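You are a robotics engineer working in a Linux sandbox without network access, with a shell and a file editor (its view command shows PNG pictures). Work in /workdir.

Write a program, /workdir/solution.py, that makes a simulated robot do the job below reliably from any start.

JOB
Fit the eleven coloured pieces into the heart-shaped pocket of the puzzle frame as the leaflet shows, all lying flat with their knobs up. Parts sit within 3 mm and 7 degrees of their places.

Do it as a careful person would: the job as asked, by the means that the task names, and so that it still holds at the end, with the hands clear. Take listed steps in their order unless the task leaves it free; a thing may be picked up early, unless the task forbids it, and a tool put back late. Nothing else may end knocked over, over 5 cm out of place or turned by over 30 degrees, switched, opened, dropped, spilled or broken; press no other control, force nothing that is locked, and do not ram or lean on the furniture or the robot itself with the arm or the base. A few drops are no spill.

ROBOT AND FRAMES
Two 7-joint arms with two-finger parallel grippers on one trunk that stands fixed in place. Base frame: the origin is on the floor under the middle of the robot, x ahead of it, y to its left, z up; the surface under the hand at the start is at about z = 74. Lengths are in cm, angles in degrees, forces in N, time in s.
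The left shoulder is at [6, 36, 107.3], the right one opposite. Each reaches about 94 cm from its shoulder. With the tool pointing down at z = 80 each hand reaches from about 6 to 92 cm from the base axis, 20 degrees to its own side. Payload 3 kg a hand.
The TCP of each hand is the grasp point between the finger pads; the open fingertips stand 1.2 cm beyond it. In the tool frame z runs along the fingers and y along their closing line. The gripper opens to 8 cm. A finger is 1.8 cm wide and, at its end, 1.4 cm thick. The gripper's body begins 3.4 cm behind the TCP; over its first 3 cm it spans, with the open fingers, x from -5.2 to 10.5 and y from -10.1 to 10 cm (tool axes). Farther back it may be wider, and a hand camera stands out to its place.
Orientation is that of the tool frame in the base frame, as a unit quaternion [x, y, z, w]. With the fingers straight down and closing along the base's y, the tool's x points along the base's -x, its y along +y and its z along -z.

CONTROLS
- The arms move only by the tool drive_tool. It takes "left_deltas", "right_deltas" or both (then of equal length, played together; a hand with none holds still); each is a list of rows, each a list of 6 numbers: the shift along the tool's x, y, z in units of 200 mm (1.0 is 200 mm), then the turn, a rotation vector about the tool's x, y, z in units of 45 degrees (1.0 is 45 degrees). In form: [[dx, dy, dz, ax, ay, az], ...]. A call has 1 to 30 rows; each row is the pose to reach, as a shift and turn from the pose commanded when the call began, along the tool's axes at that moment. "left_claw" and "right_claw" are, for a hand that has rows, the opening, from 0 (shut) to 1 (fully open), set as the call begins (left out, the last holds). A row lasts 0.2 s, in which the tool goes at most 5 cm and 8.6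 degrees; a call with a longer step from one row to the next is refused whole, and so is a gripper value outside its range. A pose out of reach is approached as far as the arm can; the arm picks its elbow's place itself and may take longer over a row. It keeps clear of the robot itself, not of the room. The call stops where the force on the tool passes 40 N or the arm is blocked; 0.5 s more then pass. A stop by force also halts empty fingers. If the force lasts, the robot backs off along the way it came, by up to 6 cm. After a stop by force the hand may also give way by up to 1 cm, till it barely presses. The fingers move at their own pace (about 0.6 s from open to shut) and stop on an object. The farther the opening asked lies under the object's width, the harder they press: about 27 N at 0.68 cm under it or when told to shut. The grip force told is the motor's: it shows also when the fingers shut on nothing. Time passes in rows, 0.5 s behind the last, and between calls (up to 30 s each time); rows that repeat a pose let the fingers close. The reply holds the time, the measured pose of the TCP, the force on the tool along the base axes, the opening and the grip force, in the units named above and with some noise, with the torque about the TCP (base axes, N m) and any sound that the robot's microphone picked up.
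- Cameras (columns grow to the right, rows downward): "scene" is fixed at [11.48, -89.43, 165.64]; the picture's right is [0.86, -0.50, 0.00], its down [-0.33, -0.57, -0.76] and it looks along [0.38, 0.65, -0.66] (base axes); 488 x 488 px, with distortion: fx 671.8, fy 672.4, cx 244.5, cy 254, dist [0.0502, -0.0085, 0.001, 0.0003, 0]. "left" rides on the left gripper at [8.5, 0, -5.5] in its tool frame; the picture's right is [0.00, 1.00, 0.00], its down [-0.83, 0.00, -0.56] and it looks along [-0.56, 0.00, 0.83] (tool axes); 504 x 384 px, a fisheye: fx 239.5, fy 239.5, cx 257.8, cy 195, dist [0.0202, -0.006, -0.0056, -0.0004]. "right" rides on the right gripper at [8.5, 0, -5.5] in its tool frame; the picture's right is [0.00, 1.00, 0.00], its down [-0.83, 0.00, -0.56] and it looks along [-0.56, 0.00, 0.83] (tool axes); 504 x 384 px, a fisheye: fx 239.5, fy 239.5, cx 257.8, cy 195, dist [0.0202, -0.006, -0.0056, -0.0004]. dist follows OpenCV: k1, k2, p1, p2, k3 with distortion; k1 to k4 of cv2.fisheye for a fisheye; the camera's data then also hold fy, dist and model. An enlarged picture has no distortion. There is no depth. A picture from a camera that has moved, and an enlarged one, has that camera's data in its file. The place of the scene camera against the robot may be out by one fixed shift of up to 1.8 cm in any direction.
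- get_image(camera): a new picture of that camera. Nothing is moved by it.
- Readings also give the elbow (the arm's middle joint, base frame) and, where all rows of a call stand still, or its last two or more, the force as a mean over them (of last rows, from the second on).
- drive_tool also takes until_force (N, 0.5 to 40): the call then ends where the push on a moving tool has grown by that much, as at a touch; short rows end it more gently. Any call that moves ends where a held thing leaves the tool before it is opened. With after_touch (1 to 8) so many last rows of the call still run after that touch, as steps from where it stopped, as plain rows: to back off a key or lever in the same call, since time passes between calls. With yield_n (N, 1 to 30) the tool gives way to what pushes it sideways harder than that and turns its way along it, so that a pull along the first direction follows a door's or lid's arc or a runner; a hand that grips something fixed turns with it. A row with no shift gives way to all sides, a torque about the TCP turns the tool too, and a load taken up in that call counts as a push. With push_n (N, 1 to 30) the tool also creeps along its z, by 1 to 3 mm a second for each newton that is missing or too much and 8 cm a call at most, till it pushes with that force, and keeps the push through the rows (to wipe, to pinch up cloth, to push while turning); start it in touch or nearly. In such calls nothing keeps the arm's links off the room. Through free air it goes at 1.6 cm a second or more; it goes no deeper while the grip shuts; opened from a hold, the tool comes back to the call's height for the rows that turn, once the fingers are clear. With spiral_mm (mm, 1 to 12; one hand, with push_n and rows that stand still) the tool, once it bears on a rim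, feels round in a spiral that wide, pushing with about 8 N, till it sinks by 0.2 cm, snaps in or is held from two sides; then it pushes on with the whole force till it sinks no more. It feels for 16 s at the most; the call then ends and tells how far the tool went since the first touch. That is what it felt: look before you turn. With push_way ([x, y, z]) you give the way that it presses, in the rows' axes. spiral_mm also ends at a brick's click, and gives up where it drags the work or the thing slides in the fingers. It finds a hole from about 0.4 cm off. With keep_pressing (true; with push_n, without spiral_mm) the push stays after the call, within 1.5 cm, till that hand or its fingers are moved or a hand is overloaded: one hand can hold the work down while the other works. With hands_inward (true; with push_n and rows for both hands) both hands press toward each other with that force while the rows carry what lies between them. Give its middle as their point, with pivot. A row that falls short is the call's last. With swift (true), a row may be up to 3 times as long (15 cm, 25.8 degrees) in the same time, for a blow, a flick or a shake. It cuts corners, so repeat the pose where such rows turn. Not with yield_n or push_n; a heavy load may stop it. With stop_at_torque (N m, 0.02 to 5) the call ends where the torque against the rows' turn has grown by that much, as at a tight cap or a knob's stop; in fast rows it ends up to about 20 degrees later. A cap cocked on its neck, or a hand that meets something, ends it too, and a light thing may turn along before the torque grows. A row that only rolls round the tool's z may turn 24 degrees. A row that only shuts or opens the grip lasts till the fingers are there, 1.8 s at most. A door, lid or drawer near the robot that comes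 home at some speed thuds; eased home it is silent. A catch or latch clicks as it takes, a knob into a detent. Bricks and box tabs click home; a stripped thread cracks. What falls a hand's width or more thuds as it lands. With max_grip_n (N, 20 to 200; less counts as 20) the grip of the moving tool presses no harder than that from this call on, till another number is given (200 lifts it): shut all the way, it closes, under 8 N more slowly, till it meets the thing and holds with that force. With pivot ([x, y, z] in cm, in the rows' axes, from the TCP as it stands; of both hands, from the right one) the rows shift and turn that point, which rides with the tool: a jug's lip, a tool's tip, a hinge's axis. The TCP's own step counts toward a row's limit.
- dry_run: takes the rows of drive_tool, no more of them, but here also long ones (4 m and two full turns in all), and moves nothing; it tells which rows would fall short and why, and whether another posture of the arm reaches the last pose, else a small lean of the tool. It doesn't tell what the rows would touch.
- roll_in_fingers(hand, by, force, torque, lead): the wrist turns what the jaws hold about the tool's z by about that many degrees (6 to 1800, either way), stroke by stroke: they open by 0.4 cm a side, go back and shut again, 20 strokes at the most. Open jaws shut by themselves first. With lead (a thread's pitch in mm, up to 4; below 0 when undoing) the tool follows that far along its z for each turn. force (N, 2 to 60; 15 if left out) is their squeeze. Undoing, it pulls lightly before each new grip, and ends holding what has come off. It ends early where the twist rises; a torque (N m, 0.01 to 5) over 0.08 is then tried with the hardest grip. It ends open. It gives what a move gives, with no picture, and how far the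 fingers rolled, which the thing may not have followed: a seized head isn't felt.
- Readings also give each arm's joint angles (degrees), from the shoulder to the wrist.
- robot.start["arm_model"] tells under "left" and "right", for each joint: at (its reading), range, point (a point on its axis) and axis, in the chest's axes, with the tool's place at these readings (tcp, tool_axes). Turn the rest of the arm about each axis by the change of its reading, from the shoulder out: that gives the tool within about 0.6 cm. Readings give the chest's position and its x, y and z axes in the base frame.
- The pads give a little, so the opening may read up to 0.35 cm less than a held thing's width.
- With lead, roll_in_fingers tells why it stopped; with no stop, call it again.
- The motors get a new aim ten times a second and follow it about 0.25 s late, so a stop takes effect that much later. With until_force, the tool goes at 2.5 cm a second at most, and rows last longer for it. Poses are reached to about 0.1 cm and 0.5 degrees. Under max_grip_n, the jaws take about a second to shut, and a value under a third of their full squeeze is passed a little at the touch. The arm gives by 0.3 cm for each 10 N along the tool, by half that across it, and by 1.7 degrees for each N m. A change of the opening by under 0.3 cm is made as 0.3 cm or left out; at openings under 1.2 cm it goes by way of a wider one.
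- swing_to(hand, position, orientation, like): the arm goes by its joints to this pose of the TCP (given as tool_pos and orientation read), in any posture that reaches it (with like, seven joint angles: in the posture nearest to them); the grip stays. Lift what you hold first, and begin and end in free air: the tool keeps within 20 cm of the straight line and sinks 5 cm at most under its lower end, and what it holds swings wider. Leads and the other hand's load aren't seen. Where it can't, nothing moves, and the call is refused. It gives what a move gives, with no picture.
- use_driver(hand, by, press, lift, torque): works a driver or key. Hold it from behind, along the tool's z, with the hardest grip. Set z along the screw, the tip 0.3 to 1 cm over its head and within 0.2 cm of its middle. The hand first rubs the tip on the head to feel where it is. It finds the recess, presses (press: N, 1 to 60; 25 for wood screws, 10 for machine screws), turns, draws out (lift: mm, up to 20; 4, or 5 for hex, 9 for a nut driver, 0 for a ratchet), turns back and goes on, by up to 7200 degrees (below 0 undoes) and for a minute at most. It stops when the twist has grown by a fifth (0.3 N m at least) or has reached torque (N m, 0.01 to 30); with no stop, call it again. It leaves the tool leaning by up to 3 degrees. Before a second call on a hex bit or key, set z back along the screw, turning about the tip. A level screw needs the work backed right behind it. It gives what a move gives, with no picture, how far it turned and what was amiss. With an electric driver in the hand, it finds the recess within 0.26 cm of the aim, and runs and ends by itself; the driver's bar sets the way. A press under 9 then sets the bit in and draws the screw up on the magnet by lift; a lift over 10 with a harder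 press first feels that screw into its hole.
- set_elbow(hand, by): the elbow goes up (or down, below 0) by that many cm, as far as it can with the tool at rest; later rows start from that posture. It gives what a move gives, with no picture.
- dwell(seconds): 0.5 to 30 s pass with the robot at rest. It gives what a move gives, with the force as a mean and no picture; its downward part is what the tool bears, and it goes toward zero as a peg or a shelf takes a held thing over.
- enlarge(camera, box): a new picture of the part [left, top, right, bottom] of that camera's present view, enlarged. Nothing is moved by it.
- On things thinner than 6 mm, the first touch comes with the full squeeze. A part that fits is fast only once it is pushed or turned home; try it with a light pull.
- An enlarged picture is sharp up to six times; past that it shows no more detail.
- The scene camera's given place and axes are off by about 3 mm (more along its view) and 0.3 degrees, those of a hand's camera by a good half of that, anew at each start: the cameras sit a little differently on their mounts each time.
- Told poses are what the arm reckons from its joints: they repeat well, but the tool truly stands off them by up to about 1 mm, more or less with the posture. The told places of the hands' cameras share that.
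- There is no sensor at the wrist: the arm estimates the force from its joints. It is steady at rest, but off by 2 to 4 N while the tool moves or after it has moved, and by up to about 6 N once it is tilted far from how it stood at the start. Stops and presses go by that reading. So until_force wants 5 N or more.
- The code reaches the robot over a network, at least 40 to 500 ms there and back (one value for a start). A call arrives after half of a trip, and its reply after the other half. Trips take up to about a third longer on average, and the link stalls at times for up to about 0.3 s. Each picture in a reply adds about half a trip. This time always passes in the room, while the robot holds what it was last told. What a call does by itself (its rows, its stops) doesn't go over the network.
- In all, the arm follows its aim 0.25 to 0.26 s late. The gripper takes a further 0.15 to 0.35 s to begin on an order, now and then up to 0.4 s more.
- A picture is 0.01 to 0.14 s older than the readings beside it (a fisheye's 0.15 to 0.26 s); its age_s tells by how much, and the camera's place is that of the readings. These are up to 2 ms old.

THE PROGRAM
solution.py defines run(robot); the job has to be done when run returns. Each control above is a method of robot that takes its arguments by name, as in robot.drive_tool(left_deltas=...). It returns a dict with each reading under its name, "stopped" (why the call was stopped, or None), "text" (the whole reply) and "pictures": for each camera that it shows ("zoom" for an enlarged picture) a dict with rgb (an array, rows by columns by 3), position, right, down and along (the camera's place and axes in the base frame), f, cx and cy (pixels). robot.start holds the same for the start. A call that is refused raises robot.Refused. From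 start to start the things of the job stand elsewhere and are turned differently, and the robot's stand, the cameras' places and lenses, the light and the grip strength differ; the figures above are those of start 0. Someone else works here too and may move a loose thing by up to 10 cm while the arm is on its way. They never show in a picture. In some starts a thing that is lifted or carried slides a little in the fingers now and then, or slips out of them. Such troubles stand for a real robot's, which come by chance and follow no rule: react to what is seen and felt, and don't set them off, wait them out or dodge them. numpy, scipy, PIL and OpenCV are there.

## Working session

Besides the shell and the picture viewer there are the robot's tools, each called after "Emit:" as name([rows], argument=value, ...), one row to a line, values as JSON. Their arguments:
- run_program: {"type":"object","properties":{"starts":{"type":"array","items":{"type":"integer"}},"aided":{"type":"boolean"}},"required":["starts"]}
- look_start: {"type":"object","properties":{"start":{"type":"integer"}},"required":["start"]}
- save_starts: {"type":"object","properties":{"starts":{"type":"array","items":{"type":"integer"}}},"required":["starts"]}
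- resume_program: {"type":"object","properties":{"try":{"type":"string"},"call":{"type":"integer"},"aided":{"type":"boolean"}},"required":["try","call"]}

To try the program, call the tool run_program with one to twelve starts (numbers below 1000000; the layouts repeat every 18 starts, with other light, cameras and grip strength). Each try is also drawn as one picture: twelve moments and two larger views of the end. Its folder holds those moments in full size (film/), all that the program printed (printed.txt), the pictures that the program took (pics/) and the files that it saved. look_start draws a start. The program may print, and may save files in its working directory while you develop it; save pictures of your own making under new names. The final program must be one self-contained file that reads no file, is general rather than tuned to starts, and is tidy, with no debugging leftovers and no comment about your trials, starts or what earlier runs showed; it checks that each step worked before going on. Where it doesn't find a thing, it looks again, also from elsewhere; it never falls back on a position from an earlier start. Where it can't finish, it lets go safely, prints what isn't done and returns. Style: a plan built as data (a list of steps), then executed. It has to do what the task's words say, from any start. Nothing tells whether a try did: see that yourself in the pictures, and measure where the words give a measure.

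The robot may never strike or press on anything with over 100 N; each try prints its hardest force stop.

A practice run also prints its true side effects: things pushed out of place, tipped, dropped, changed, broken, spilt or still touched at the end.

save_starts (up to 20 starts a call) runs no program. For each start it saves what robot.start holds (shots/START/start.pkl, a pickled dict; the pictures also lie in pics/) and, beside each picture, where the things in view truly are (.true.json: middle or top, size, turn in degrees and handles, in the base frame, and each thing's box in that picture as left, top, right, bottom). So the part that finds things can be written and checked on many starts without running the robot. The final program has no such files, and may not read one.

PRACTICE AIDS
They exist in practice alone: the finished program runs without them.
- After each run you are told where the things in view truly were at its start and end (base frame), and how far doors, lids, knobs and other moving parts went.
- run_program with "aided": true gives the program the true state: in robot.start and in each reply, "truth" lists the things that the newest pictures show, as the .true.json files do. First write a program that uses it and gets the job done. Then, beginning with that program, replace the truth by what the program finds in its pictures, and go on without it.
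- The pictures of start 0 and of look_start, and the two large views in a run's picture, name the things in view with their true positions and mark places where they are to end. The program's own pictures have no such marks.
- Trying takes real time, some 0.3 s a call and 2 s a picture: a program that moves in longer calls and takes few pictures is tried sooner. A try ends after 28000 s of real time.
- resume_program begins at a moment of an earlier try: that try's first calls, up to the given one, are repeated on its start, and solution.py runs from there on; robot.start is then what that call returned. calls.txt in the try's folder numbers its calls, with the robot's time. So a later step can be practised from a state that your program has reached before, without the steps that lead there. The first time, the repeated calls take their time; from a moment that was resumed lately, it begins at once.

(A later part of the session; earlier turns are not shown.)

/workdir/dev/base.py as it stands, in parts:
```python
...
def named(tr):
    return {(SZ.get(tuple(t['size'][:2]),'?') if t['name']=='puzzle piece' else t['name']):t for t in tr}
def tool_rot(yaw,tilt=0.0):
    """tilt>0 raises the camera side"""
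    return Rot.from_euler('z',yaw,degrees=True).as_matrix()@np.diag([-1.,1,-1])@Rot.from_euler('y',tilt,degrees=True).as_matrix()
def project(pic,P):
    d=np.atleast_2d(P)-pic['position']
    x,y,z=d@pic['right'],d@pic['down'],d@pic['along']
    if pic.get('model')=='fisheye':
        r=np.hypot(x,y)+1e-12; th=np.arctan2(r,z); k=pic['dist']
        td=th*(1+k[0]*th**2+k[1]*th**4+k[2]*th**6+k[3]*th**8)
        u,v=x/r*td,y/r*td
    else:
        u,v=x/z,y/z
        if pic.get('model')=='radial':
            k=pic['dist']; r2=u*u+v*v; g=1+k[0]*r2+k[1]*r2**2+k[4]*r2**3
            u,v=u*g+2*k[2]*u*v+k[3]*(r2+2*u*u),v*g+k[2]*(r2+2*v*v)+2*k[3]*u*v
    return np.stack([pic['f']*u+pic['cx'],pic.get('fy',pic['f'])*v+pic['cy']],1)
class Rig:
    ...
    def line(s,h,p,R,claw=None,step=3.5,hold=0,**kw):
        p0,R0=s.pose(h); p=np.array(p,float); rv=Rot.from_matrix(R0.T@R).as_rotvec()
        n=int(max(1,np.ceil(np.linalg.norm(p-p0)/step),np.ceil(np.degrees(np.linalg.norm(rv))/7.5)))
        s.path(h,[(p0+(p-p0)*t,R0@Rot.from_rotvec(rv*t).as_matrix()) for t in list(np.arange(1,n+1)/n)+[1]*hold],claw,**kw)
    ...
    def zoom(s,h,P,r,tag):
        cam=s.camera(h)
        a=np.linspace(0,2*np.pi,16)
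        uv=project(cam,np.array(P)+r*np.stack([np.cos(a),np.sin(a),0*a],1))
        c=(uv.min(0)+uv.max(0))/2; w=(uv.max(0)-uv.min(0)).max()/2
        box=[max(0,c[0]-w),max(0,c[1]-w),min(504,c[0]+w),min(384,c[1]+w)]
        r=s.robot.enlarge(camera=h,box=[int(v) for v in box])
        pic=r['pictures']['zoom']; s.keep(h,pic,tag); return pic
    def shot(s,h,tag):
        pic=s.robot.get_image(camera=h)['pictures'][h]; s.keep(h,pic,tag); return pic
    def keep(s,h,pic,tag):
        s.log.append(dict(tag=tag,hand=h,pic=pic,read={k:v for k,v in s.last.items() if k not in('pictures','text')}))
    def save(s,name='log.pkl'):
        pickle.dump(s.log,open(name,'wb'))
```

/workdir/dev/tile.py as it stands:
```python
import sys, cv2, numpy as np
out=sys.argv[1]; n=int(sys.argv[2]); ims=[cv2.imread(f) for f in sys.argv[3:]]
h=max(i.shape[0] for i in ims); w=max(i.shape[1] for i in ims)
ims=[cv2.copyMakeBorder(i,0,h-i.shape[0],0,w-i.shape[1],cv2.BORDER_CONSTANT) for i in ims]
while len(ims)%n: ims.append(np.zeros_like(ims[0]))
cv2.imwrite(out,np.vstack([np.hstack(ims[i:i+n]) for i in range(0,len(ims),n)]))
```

View /workdir/dev/t.png

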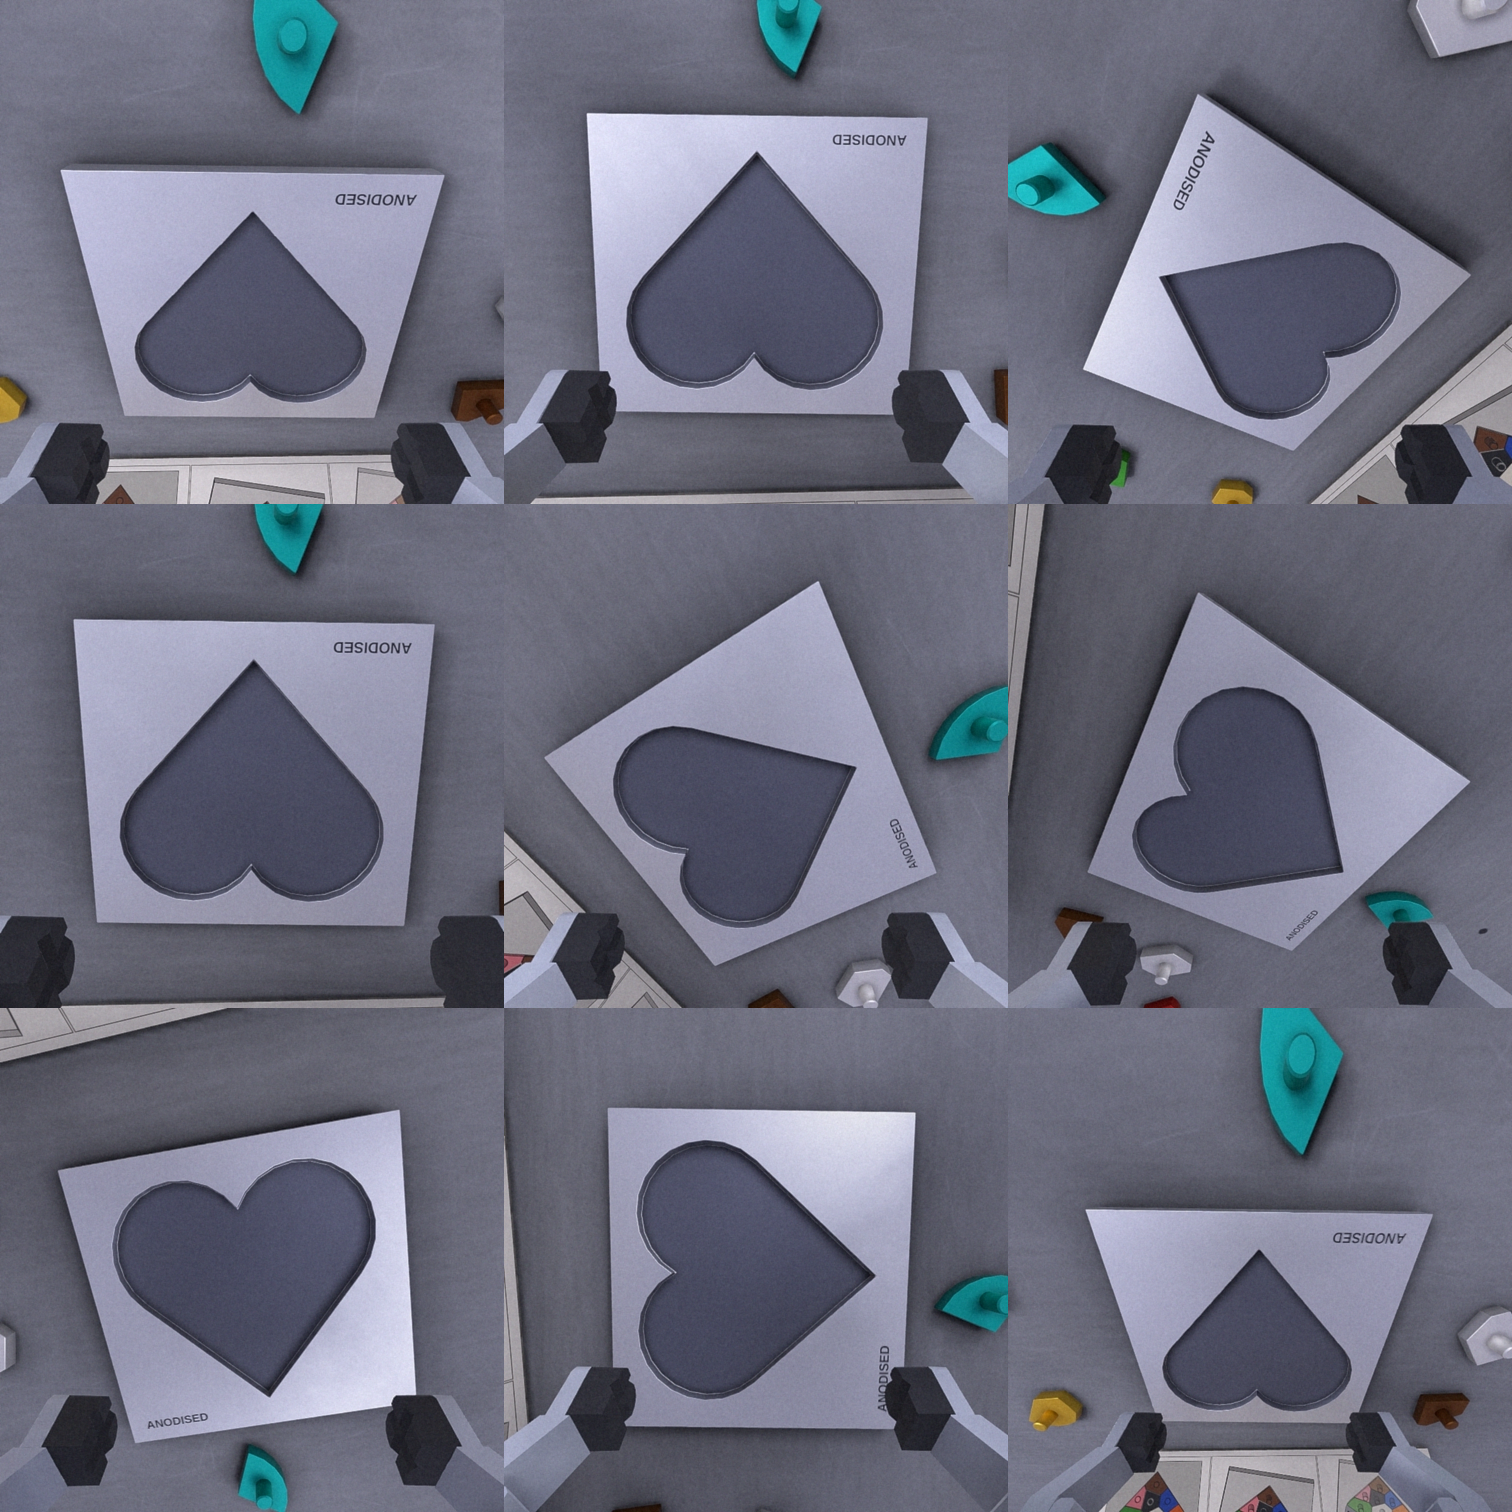

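View /workdir/dev/t2.png

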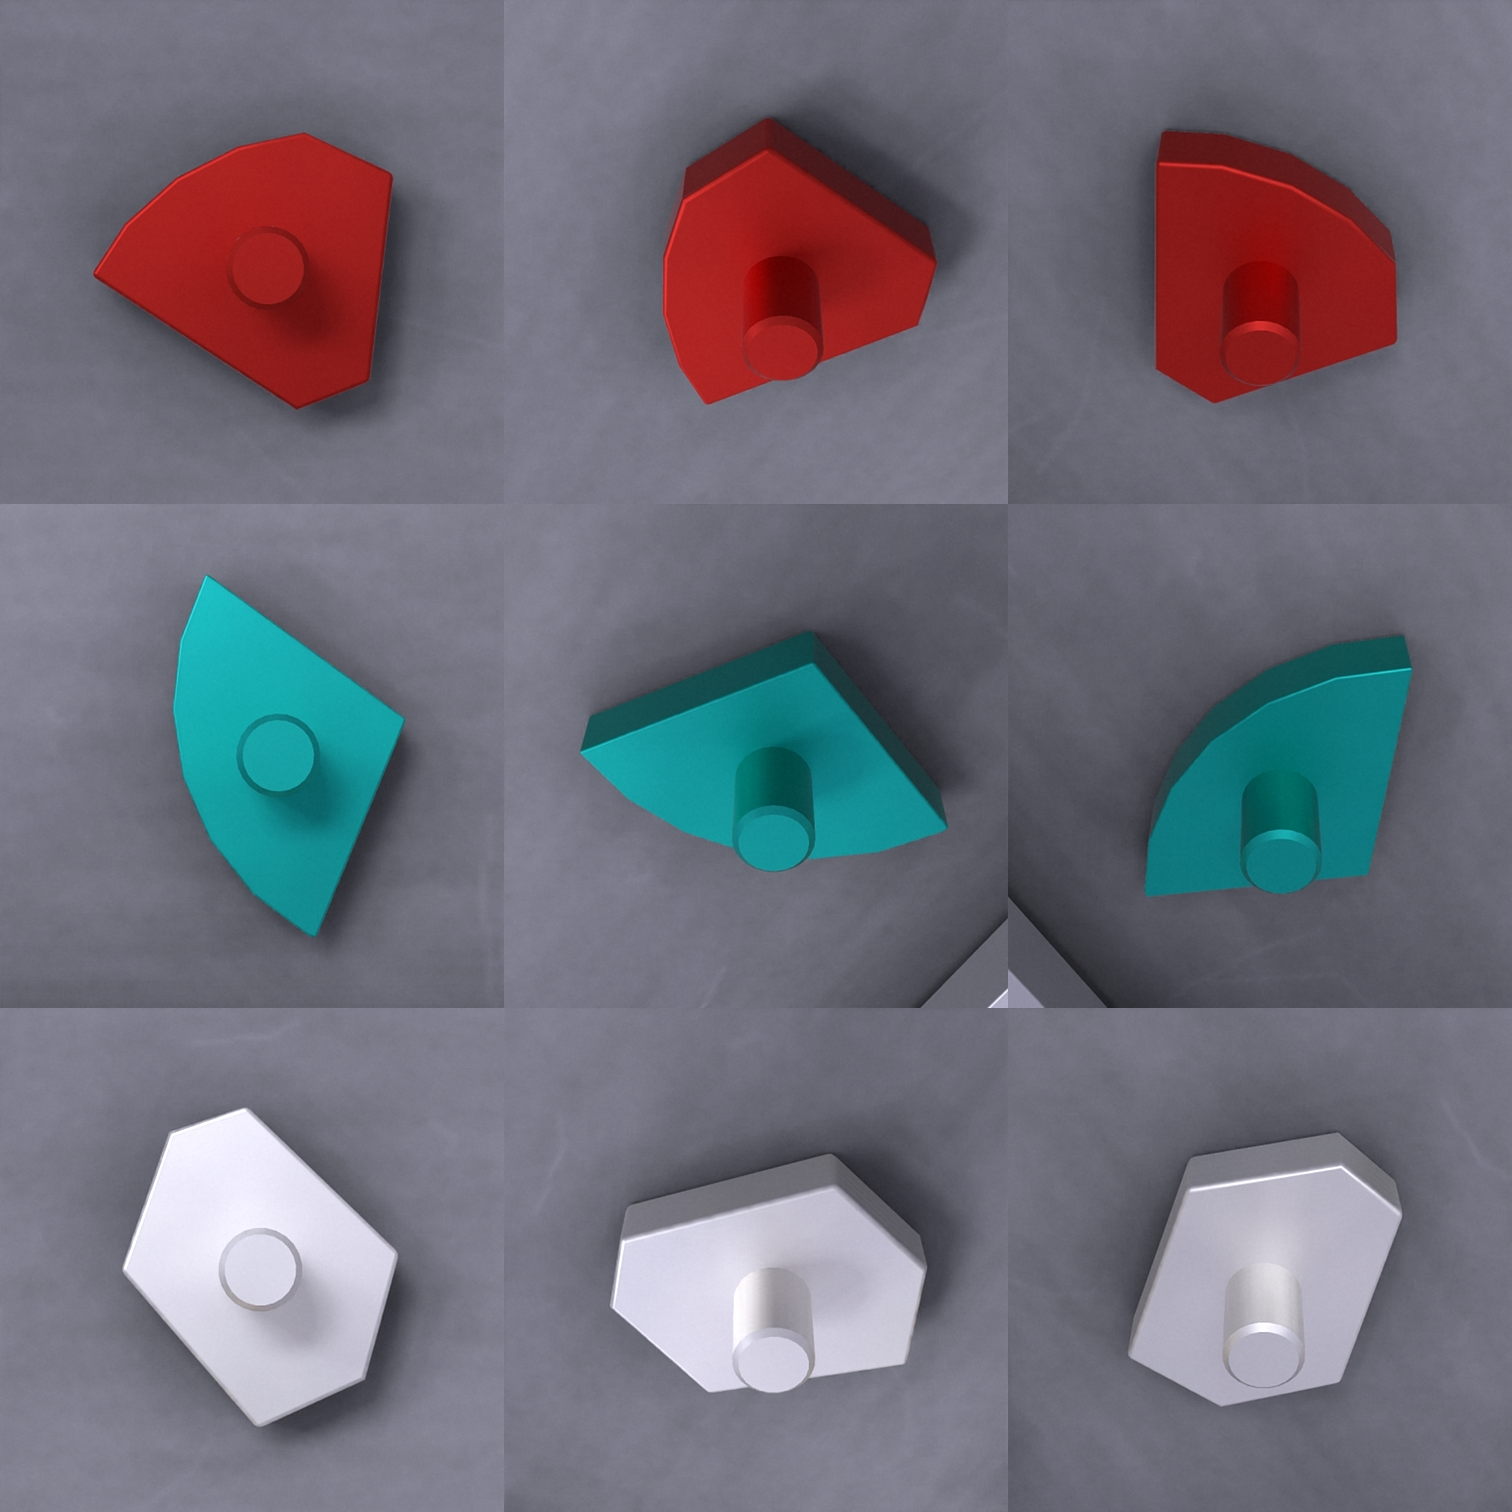

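```bash
cd /workdir; cat > dev/ex3.py <<'E'
def run(robot):
    g=Rig(robot); T=named(robot.start['truth']); t0=time.time()
    def view(h,P,yaw,tilt,dist):
        R=tool_rot(yaw,tilt); ax=R@[-.5636,0,.826]
        p=np.array(P)-ax*dist-R@[8.5,0,-5.5]
        g.line(h,p,R,hold=1); print(yaw,tilt,p.round(2),g.last[h+'_tool_pos'],g.last[h+'_joint angles'])
    try:
        h='right'
        g.line('left',[38,40,104],tool_rot(0))
        P=np.array([87.4,-13.0,80.5])
        view(h,P,0,-22,26)
        g.shot(h,'leaf')
        for box in ([185,122,331,268],[205,140,260,195],[255,140,310,195],[205,190,260,245],[255,190,310,245]):
            g.keep(h,robot.enlarge(camera=h,box=box)['pictures']['zoom'],'leaf')
        F=np.array([66.7,-0.3,75.9])
        for P,yaw,tilt in (([4.8,0,0],0,0),([-7.8,0,0],0,30),([-3,-5,0],-60,0),([3,8,0],60,0),([-3,5,0],120,0),([-7.8,0,0],170,0)):
            view(h,F+P,yaw,tilt,16)
            g.zoom(h,F+P,2.5,'rim')
    finally:
        g.save(); print(time.time()-t0)
E
cat dev/base.py dev/ex3.py > solution.py
```

```text
(no output)
```

Emit:
run_program(starts=[1], aided=true)

```text
start 1: the program ran to its end; ended at 28 s after 20 calls; force stops 0; side effects: none; picture: runs/005_start1/film.png
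truly, at the start (base frame, cm): puzzle frame middle [66.7, -0.3, 74.9], turned -91.0 degrees; puzzle piece middle [62.8, 30.3, 75.5], turned 155.0 degrees; puzzle piece middle [76.0, -22.7, 75.5], turned -117.0 degrees; puzzle piece middle [51.0, 1.3, 75.5], turned 152.0 degrees; puzzle piece middle [69.7, -36.5, 75.5], turned 14.0 degrees; puzzle piece middle [57.9, -39.7, 75.5], turned 96.0 degrees; puzzle piece middle [62.5, -23.7, 75.5], turned -47.0 degrees; puzzle piece middle [66.5, 20.1, 75.5], turned -158.0 degrees; puzzle piece middle [48.4, -23.5, 75.5], turned 133.0 degrees; puzzle piece middle [75.2, 34.3, 75.5], turned 90.0 degrees; puzzle piece middle [39.4, 27.9, 75.5], turned 14.0 degrees; puzzle piece middle [75.5, 19.3, 75.5], turned -40.0 degrees; leaflet middle [93.5, 0.7, 87.3], turned -89.0 degrees
truly, at the end (base frame, cm): puzzle frame middle [66.7, -0.3, 74.9], turned -91.0 degrees; puzzle piece middle [62.8, 30.3, 75.5], turned 155.0 degrees; puzzle piece middle [76.0, -22.7, 75.5], turned -117.0 degrees; puzzle piece middle [51.0, 1.3, 75.5], turned 152.0 degrees; puzzle piece middle [69.7, -36.5, 75.5], turned 14.0 degrees; puzzle piece middle [57.9, -39.7, 75.5], turned 96.0 degrees; puzzle piece middle [62.5, -23.7, 75.5], turned -47.0 degrees; puzzle piece middle [66.5, 20.1, 75.5], turned -158.0 degrees; puzzle piece middle [48.4, -23.5, 75.5], turned 133.0 degrees; puzzle piece middle [75.2, 34.3, 75.5], turned 90.0 degrees; puzzle piece middle [39.4, 27.9, 75.5], turned 14.0 degrees; puzzle piece middle [75.5, 19.3, 75.5], turned -40.0 degrees; leaflet middle [93.5, 0.7, 87.3], turned -89.0 degrees
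0 -22 [ 75.71 -13.    93.01] [75.67, -13.02, 93.0] [15.2, 33.0, 3.7, 99.5, -18.6, 27.8, 33.1]
0 0 [70.98 -0.3  83.62] [71.0, -0.36, 83.68] [21.6, 51.4, 10.0, 75.9, -10.3, 53.7, 34.0]
0 30 [62.31 -0.3  82.84] [62.31, -0.33, 82.79] [17.8, 57.3, 16.4, 66.1, 1.0, 84.1, 29.7]
-60 0 [63.44 -4.85 83.62] [63.45, -4.78, 83.61] [29.5, 35.9, -1.1, 103.5, 0.9, 40.3, 87.9]
60 0 [69.44  7.25 83.62] [69.48, 7.2, 83.58] [22.3, 59.3, 19.4, 63.5, -19.4, 60.6, -17.7]
120 0 [63.96  4.25 83.62] [63.94, 4.3, 83.62] [9.2, 49.7, 32.0, 87.4, -31.1, 51.7, -68.4]
170 0 [59.41 -0.39 83.62] [59.37, -0.47, 83.59] [-3.9, 43.9, 41.4, 104.3, -39.0, 47.1, -112.6]
22.995360374450684
```

```bash
cd /workdir/runs/005_start1/pics; python3 ../../../dev/tile.py /workdir/dev/t.png 3 00[1-9]_right.png $(ls *zoom.png)
```

```text
(no output)
```

View /workdir/dev/t.png

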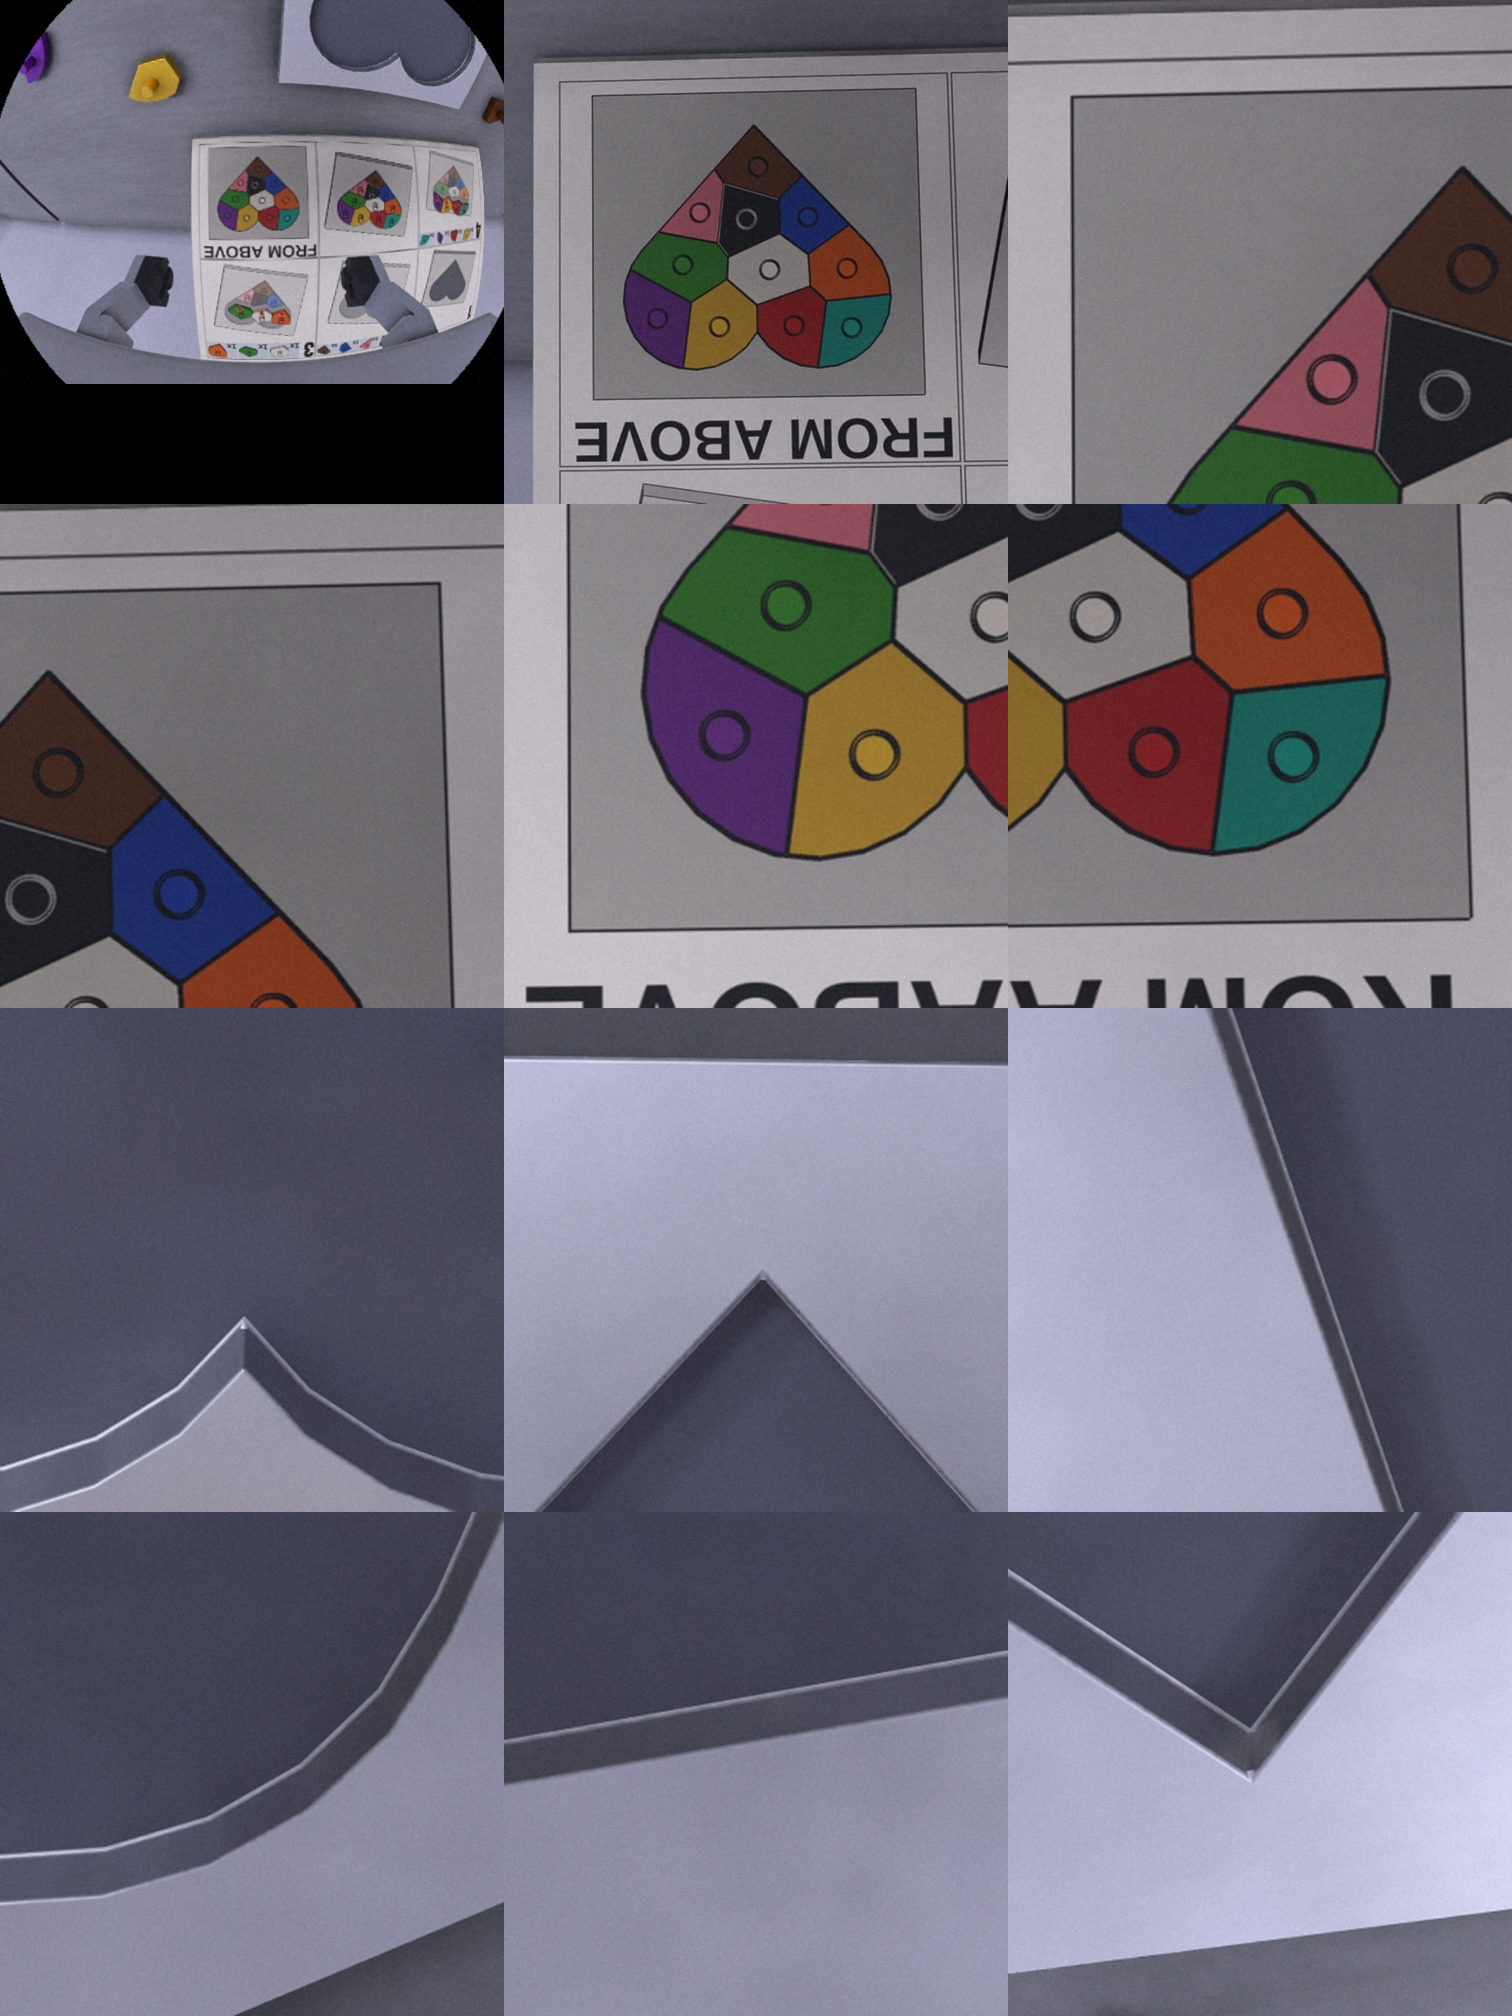

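```bash
cd /workdir; cat > dev/meas.py <<'E'
import numpy as np, cv2, pickle
from scipy.spatial.transform import Rotation as Rot
from scipy.optimize import least_squares
from scipy.ndimage import map_coordinates, gaussian_filter1d
exec(open('/workdir/dev/base.py').read())
def adj(pic,m):
    """camera-frame mount correction m=(t3 cm, r3 deg)"""
    A=np.stack([pic['right'],pic['down'],pic['along']],1)
    U,_,Vt=np.linalg.svd(A); A=U@Vt
    B=A@Rot.from_rotvec(m[3:6],degrees=True).as_matrix()
    return dict(pic,position=pic['position']+A@m[:3],right=B[:,0],down=B[:,1],along=B[:,2])
def back(pic,uv,z):
    uv=np.atleast_2d(uv)
    d=((uv[:,0]-pic['cx'])/pic['f'])[:,None]*pic['right']+((uv[:,1]-pic['cy'])/pic['f'])[:,None]*pic['down']+pic['along']
    return pic['position']+d*((z-pic['position'][2])/d[:,2])[:,None]
def profile(img,uv,n,r,step=0.25):
    t=np.arange(-r,r+1e-6,step)
    P=uv[:,None]+t[None,:,None]*n[:,None]
    img=img.astype(np.float32)
    if img.ndim==2: img=img[...,None]
    return t,np.stack([map_coordinates(img[...,c],[P[...,1],P[...,0]],order=1,mode='nearest') for c in range(img.shape[2])],-1)
def edge(img,uv,n,r,sign=0):
    t,V=profile(img,uv,n,r+3)
    G=gaussian_filter1d(V,3,axis=1,order=1)*4
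    g=np.linalg.norm(G,axis=2) if sign==0 else sign*G.sum(2)/np.sqrt(G.shape[2])
    g[:,np.abs(t)>r]=0
    i=np.clip(g.argmax(1),1,len(t)-2); k=np.arange(len(uv))
    a,b,c=g[k,i-1],g[k,i],g[k,i+1]
    off=t[i]+0.25*0.5*(a-c)/np.minimum(a-2*b+c,-1e-6)
    return off,b
def R2(a):
    a=np.radians(a); return np.array([[np.cos(a),-np.sin(a)],[np.sin(a),np.cos(a)]])
def polysamp(poly,sp,margin=0.15,closed=True):
    ids,ts=[],[]
    for i in range(len(poly)-(0 if closed else 1)):
        L=np.linalg.norm(poly[(i+1)%len(poly)]-poly[i])
        if L<2*margin: continue
        n=max(1,int((L-2*margin)/sp)); t=(margin+(np.arange(n)+.5)/n*(L-2*margin))/L
        ids+= [i]*n; ts+=list(t)
    return np.array(ids),np.array(ts)
def polypts(poly,ids,ts):
    a,b=poly[ids],poly[(ids+1)%len(poly)]
    d=b-a; d/=np.linalg.norm(d,axis=1)[:,None]
    return a+(b-a)*ts[:,None],d
def lift(xy,z): return np.c_[xy,np.full(len(xy),z)]
def img_norm(pic,P,D):
    uv=project(pic,P); t=project(pic,P+0.01*D)-uv; t/=np.linalg.norm(t,axis=1)[:,None]
    return uv,np.c_[-t[:,1],t[:,0]]
E
cat > dev/leaf.py <<'E'
from meas import *
L=[e for e in pickle.load(open('/workdir/runs/005_start1/log.pkl','rb')) if e['tag']=='leaf'][1:]
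p0=L[0]['pic']
# mosaic in normalised coordinates, then homography from the drawn outline
def norm(pic,uv): return (np.array(uv,float)-[pic['cx'],pic['cy']])/pic['f']
c=norm(p0,[[592.5-504,95.5],[916-504,88.5],[925.5-504,394.5],[593.5-504,399.5]])
W,Hh=21.2,19.8
rect=np.array([[W/2,-Hh/2],[-W/2,-Hh/2],[-W/2,Hh/2],[W/2,Hh/2]])
def H(c): return cv2.getPerspectiveTransform(rect.astype(np.float32),c.astype(np.float32)*1000).astype(float)
def toimg(pic,Hm,xy):
    q=np.c_[xy,np.ones(len(xy))]@Hm.T; return q[:,:2]/q[:,2:]/1000*pic['f']+[pic['cx'],pic['cy']]
def dark(pic,uv,n,r):
    t,V=profile(pic['rgb'],uv,n,r); v=gaussian_filter1d(V.max(2),3,axis=1)
    i=np.clip(v.argmin(1),1,len(t)-2); k=np.arange(len(uv)); a,b,cc=v[k,i-1],v[k,i],v[k,i+1]
    return t[i]+0.125*(a-cc)/np.maximum(a-2*b+cc,1e-6)
for it in range(2):
    ids,ts=polysamp(rect,0.2,0.4); xy,d=polypts(rect,ids,ts); obs=[]
    for e in L:
        pic=e['pic']; uv=toimg(pic,H(c),xy); t=toimg(pic,H(c),xy+d*.1)-uv; t/=np.linalg.norm(t,axis=1)[:,None]; n=np.c_[-t[:,1],t[:,0]]
        ok=(uv>8).all(1)&(uv<495).all(1); off=dark(pic,uv,n,4)
        obs.append((pic,xy[ok],(uv+n*off[:,None])[ok],n[ok]))
    f=lambda x:np.concatenate([((toimg(p,H(x.reshape(4,2)),a)-u)*n).sum(1) for p,a,u,n in obs])
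    r=least_squares(f,c.ravel(),diff_step=1e-4,loss='soft_l1',f_scale=.3); c=r.x.reshape(4,2); print(np.std(r.fun),[np.mean(((toimg(p,H(c),a)-u)*n).sum(1)).round(2) for p,a,u,n in obs])
S=60
xs=(np.arange(int(W*S))+.5)/S-W/2; ys=Hh/2-(np.arange(int(Hh*S))+.5)/S
X,Y=np.meshgrid(xs,ys); acc=np.zeros(X.shape+(3,)); w=np.zeros(X.shape)
for k,e in enumerate(L):
    pic=e['pic']; uv=toimg(pic,H(c),np.c_[X.ravel(),Y.ravel()]).reshape(X.shape+(2,)).astype(np.float32)
    im=cv2.remap(pic['rgb'],uv[...,0],uv[...,1],cv2.INTER_CUBIC); ok=((uv>1)&(uv<502)).all(2)*(0.01 if k==0 else 1)
    acc+=im*ok[...,None]; w+=ok
im=(acc/w[...,None]); np.save('/workdir/dev/leaf.npy',im)
cv2.imwrite('/workdir/dev/leaf.png',np.clip(im*1.4,0,255).astype(np.uint8)[...,::-1])
E
cd dev; python3 leaf.py
```

```text
0.24302472221224536 [np.float64(-0.31), np.float64(0.08), np.float64(0.04), np.float64(0.07), np.float64(0.11)]
0.24437426492227168 [np.float64(-0.31), np.float64(0.08), np.float64(0.04), np.float64(0.07), np.float64(0.11)]
```

View /workdir/dev/leaf.png

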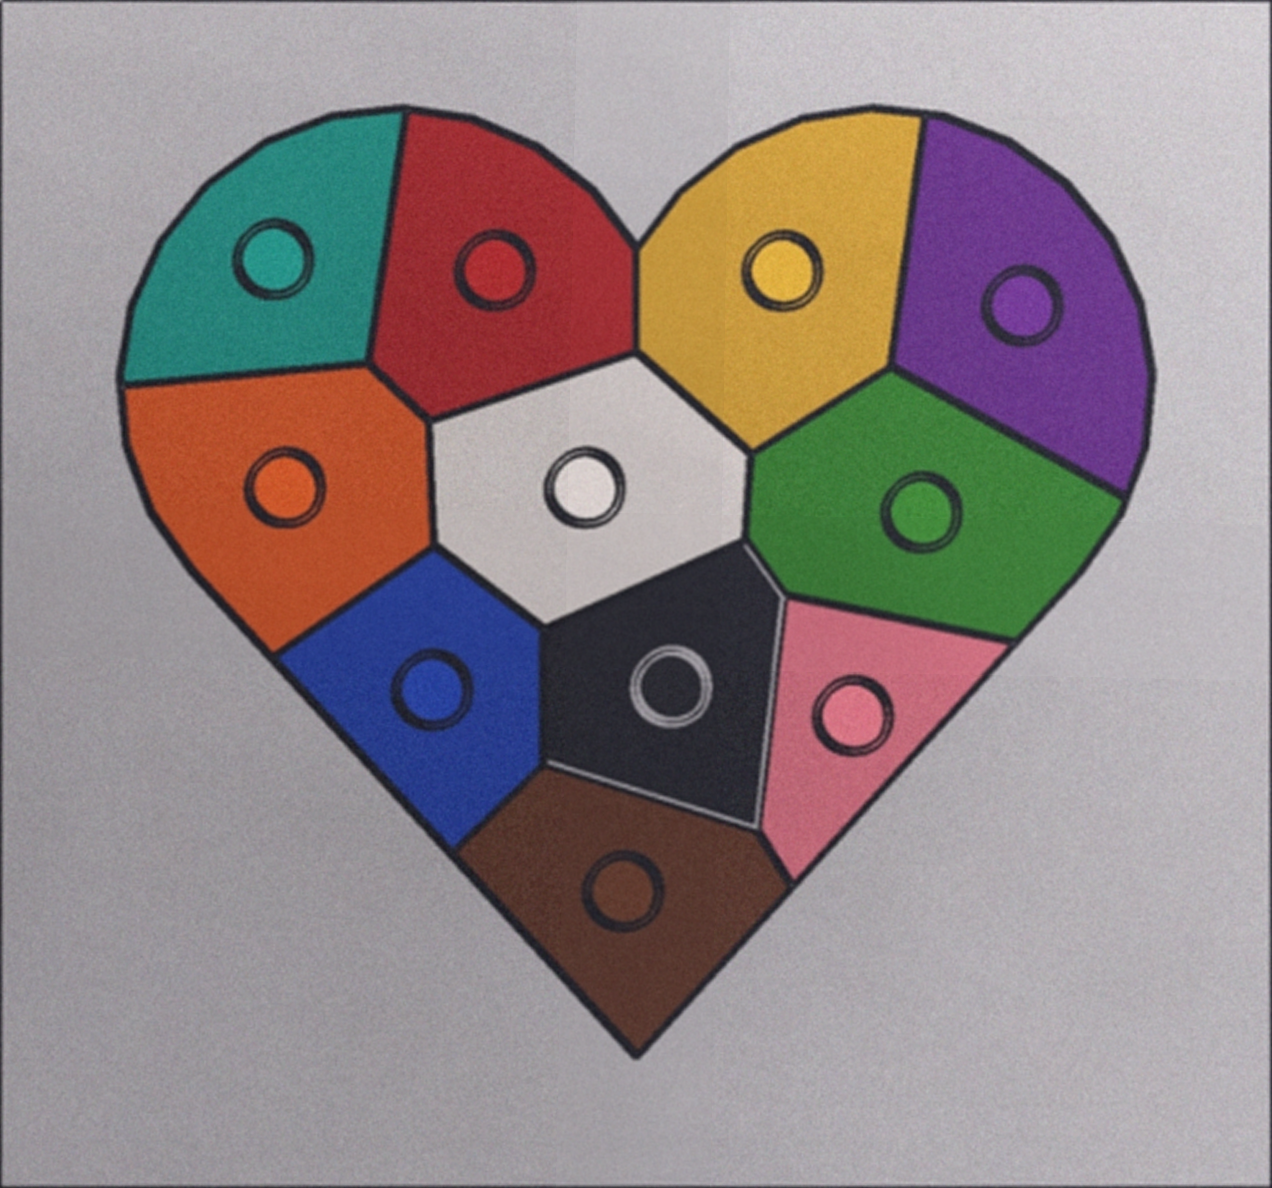

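```bash
cd /workdir/dev; cat > fitframe.py <<'E'
from meas import *
L=[e for e in pickle.load(open('/workdir/runs/004_start1/log.pkl','rb')) if e['tag']=='frame']
px=np.array([(637,245),(682,187),(738,145),(803,117),(873,106),(944,114),(1010,139),(1068,181),(1112,236),(1141,301),(1153,371),(1147,441),(1123,508),(1083,566),(637,1056)],float)
half0=np.c_[(px[:,0]-637)/60,(594-px[:,1])/60]
def heart(h):
    h=h.copy(); h[0,0]=0; h[-1,0]=0
    return np.vstack([h[::-1],(h[1:-1]*[-1,1])])   # CCW from the tip
N=len(L)
def unpack(x):
    return dict(pose=x[:3],z=x[3],W=x[4],H=x[5],m=x[6:12],half=x[12:42].reshape(-1,2),dv=x[42:].reshape(-1,6))
def world(q,xy): return lift(xy@R2(q['pose'][2]).T+q['pose'][:2],q['z'])
def polys(q):
    W,H=q['W']/2,q['H']/2
    return [np.array([[-W,-H],[W,-H],[W,H],[-W,H]]),heart(q['half'])]
x=np.r_[66.7,-0.3,-91,75.9,21.2,19.8,np.zeros(6),half0.ravel(),np.zeros(6*N)]
for rng,free in ((8,0),(4,0),(2.5,1),(2,1)):
    q=unpack(x); obs=[]
    for k,e in enumerate(L):
        pic=adj(e['pic'],q['m']+q['dv'][k])
        for j,poly in enumerate(polys(q)):
            ids,ts=polysamp(poly,0.3,0.2); xy,d=polypts(poly,ids,ts)
            uv,n=img_norm(pic,world(q,xy),lift(d@R2(q['pose'][2]).T,0))
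            inward=project(pic,world(q,xy+0.1*np.c_[-d[:,1],d[:,0]]*(1 if j==0 else -1)))-uv
            n*=np.sign((inward*n).sum(1))[:,None]
            off,s=edge(pic['rgb'],uv,n,rng,1)
            t,V=profile(pic['rgb'],uv,n,6)
            nw=np.c_[d[:,1],-d[:,0]]@R2(q['pose'][2]).T*(1 if j==0 else -1)
            facing=((pic['position']-world(q,xy))[:,:2]*nw).sum(1)>0
            ok=(uv>8).all(1)&(uv<495).all(1)&(s>6)&(V[:,-4:].mean((1,2))>110)
            obs.append((k,j,ids[ok],ts[ok],(uv+n*off[:,None])[ok],n[ok],facing[ok]))
    def f(x,raw=False):
        q=unpack(x); P=polys(q); pics=[adj(e['pic'],q['m']+q['dv'][k]) for k,e in enumerate(L)]
        r=[((project(pics[k],world(q,polypts(P[j],i,t)[0]))-u)*n).sum(1) for k,j,i,t,u,n,fa in obs]
        if raw: return r
        r=[a*np.where(o[6],.3,1) for a,o in zip(r,obs)]
        pr=np.r_[q['m'][:3]/.2,q['m'][3:]/.2,(q['dv'][:,:3]/.03).ravel(),(q['dv'][:,3:]/.05).ravel(),(q['half']-half0).ravel()/(.3 if free else .003),(q['W']-21.2)/.03,(q['H']-19.8)/.03,(q['z']-75.9)/.06]
        return np.r_[np.concatenate(r)/.5,pr]
    r=least_squares(f,x,loss='soft_l1',x_scale='jac',max_nfev=15); x=r.x; q=unpack(x)
    rr=f(x,True); fa=np.concatenate([o[6] for o in obs]); ra=np.concatenate(rr)
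    print(rng,'rms',np.median(np.abs(ra[~fa]))*1.48,'facing bias',np.median(ra[fa]),np.median(ra[~fa]),q['pose'].round(3),q['z'].round(3),q['W'].round(3),q['H'].round(3),q['m'].round(3))
np.set_printoptions(suppress=True,linewidth=150)
print(q['dv'].round(3)); print(np.c_[q['half'],half0].round(3))
h=q['half'][:-1]; h[0,0]=0
c=least_squares(lambda c:np.linalg.norm(h-c[:2],axis=1)-c[2],[4,3.5,4.6]); print(c.x,c.fun.round(3)); print(np.diff(np.degrees(np.arctan2(*(h-c.x[:2]).T[::-1]))).round(2))
pickle.dump(q,open('frameq.pkl','wb'))
E
time python3 fitframe.py
```

```text
8 rms 0.07670582964871778 facing bias -0.14780110341805913 0.0008859464878672937 [ 66.717  -0.289 -90.702] 75.967 21.117 19.723 [0.037 0.034 0.084 0.015 0.03  0.038]
4 rms 0.07737514186111683 facing bias -0.14364822593448678 0.0012675037186593641 [ 66.717  -0.29  -90.708] 75.967 21.115 19.721 [0.037 0.034 0.086 0.014 0.031 0.045]
2.5 rms 0.07458357355737513 facing bias -0.0478337753561784 0.0017378730776560379 [ 66.724  -0.292 -90.695] 75.973 21.194 19.794 [ 0.037  0.028 -0.009 -0.002  0.027  0.032]
2 rms 0.07292835918584643 facing bias -0.04893523529939454 0.0012494790827054236 [ 66.724  -0.291 -90.695] 75.973 21.194 19.794 [ 0.037  0.028 -0.009 -0.002  0.027  0.031]
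[[-0.01  -0.017 -0.017  0.003 -0.017 -0.006]
 [-0.004  0.013  0.014 -0.003 -0.008  0.017]
 [-0.001  0.013 -0.012 -0.008 -0.004  0.057]
 [ 0.002  0.004 -0.025 -0.007  0.001  0.002]
 [ 0.007  0.015  0.001 -0.026 -0.006 -0.022]
 [-0.021 -0.025  0.004  0.044 -0.004 -0.058]
 [ 0.009  0.005  0.007  0.023  0.036 -0.042]
 [ 0.005  0.002  0.006  0.015 -0.001  0.043]
 [ 0.009 -0.014  0.017 -0.037  0.012  0.01 ]]
[[-0.     5.847  0.     5.817]
 [ 0.774  6.794  0.75   6.783]
 [ 1.639  7.495  1.683  7.483]
 [ 2.772  7.95   2.767  7.95 ]
 [ 3.927  8.126  3.933  8.133]
 [ 5.091  7.986  5.117  8.   ]
 [ 6.21   7.57   6.217  7.583]
 [ 7.184  6.87   7.183  6.883]
 [ 7.946  5.937  7.917  5.967]
 [ 8.437  4.868  8.4    4.883]
 [ 8.646  3.683  8.6    3.717]
 [ 8.544  2.484  8.5    2.55 ]
 [ 8.139  1.362  8.1    1.433]
 [ 7.455  0.38   7.433  0.467]
 [ 0.    -7.761  0.    -7.7  ]]
[4.00523439 3.480306   4.6438503 ] [ 0.008 -0.015  0.016 -0.007  0.002 -0.009  0.003  0.003 -0.     0.     0.001  0.003  0.001 -0.006]
[-15.15 -13.76 -15.08 -14.46 -14.52 -14.77 -14.83 -14.9  -14.56 -14.89 -14.88 -14.75 -14.81]
real	0m4.122s
user	0m7.127s
sys	0m0.107s
```

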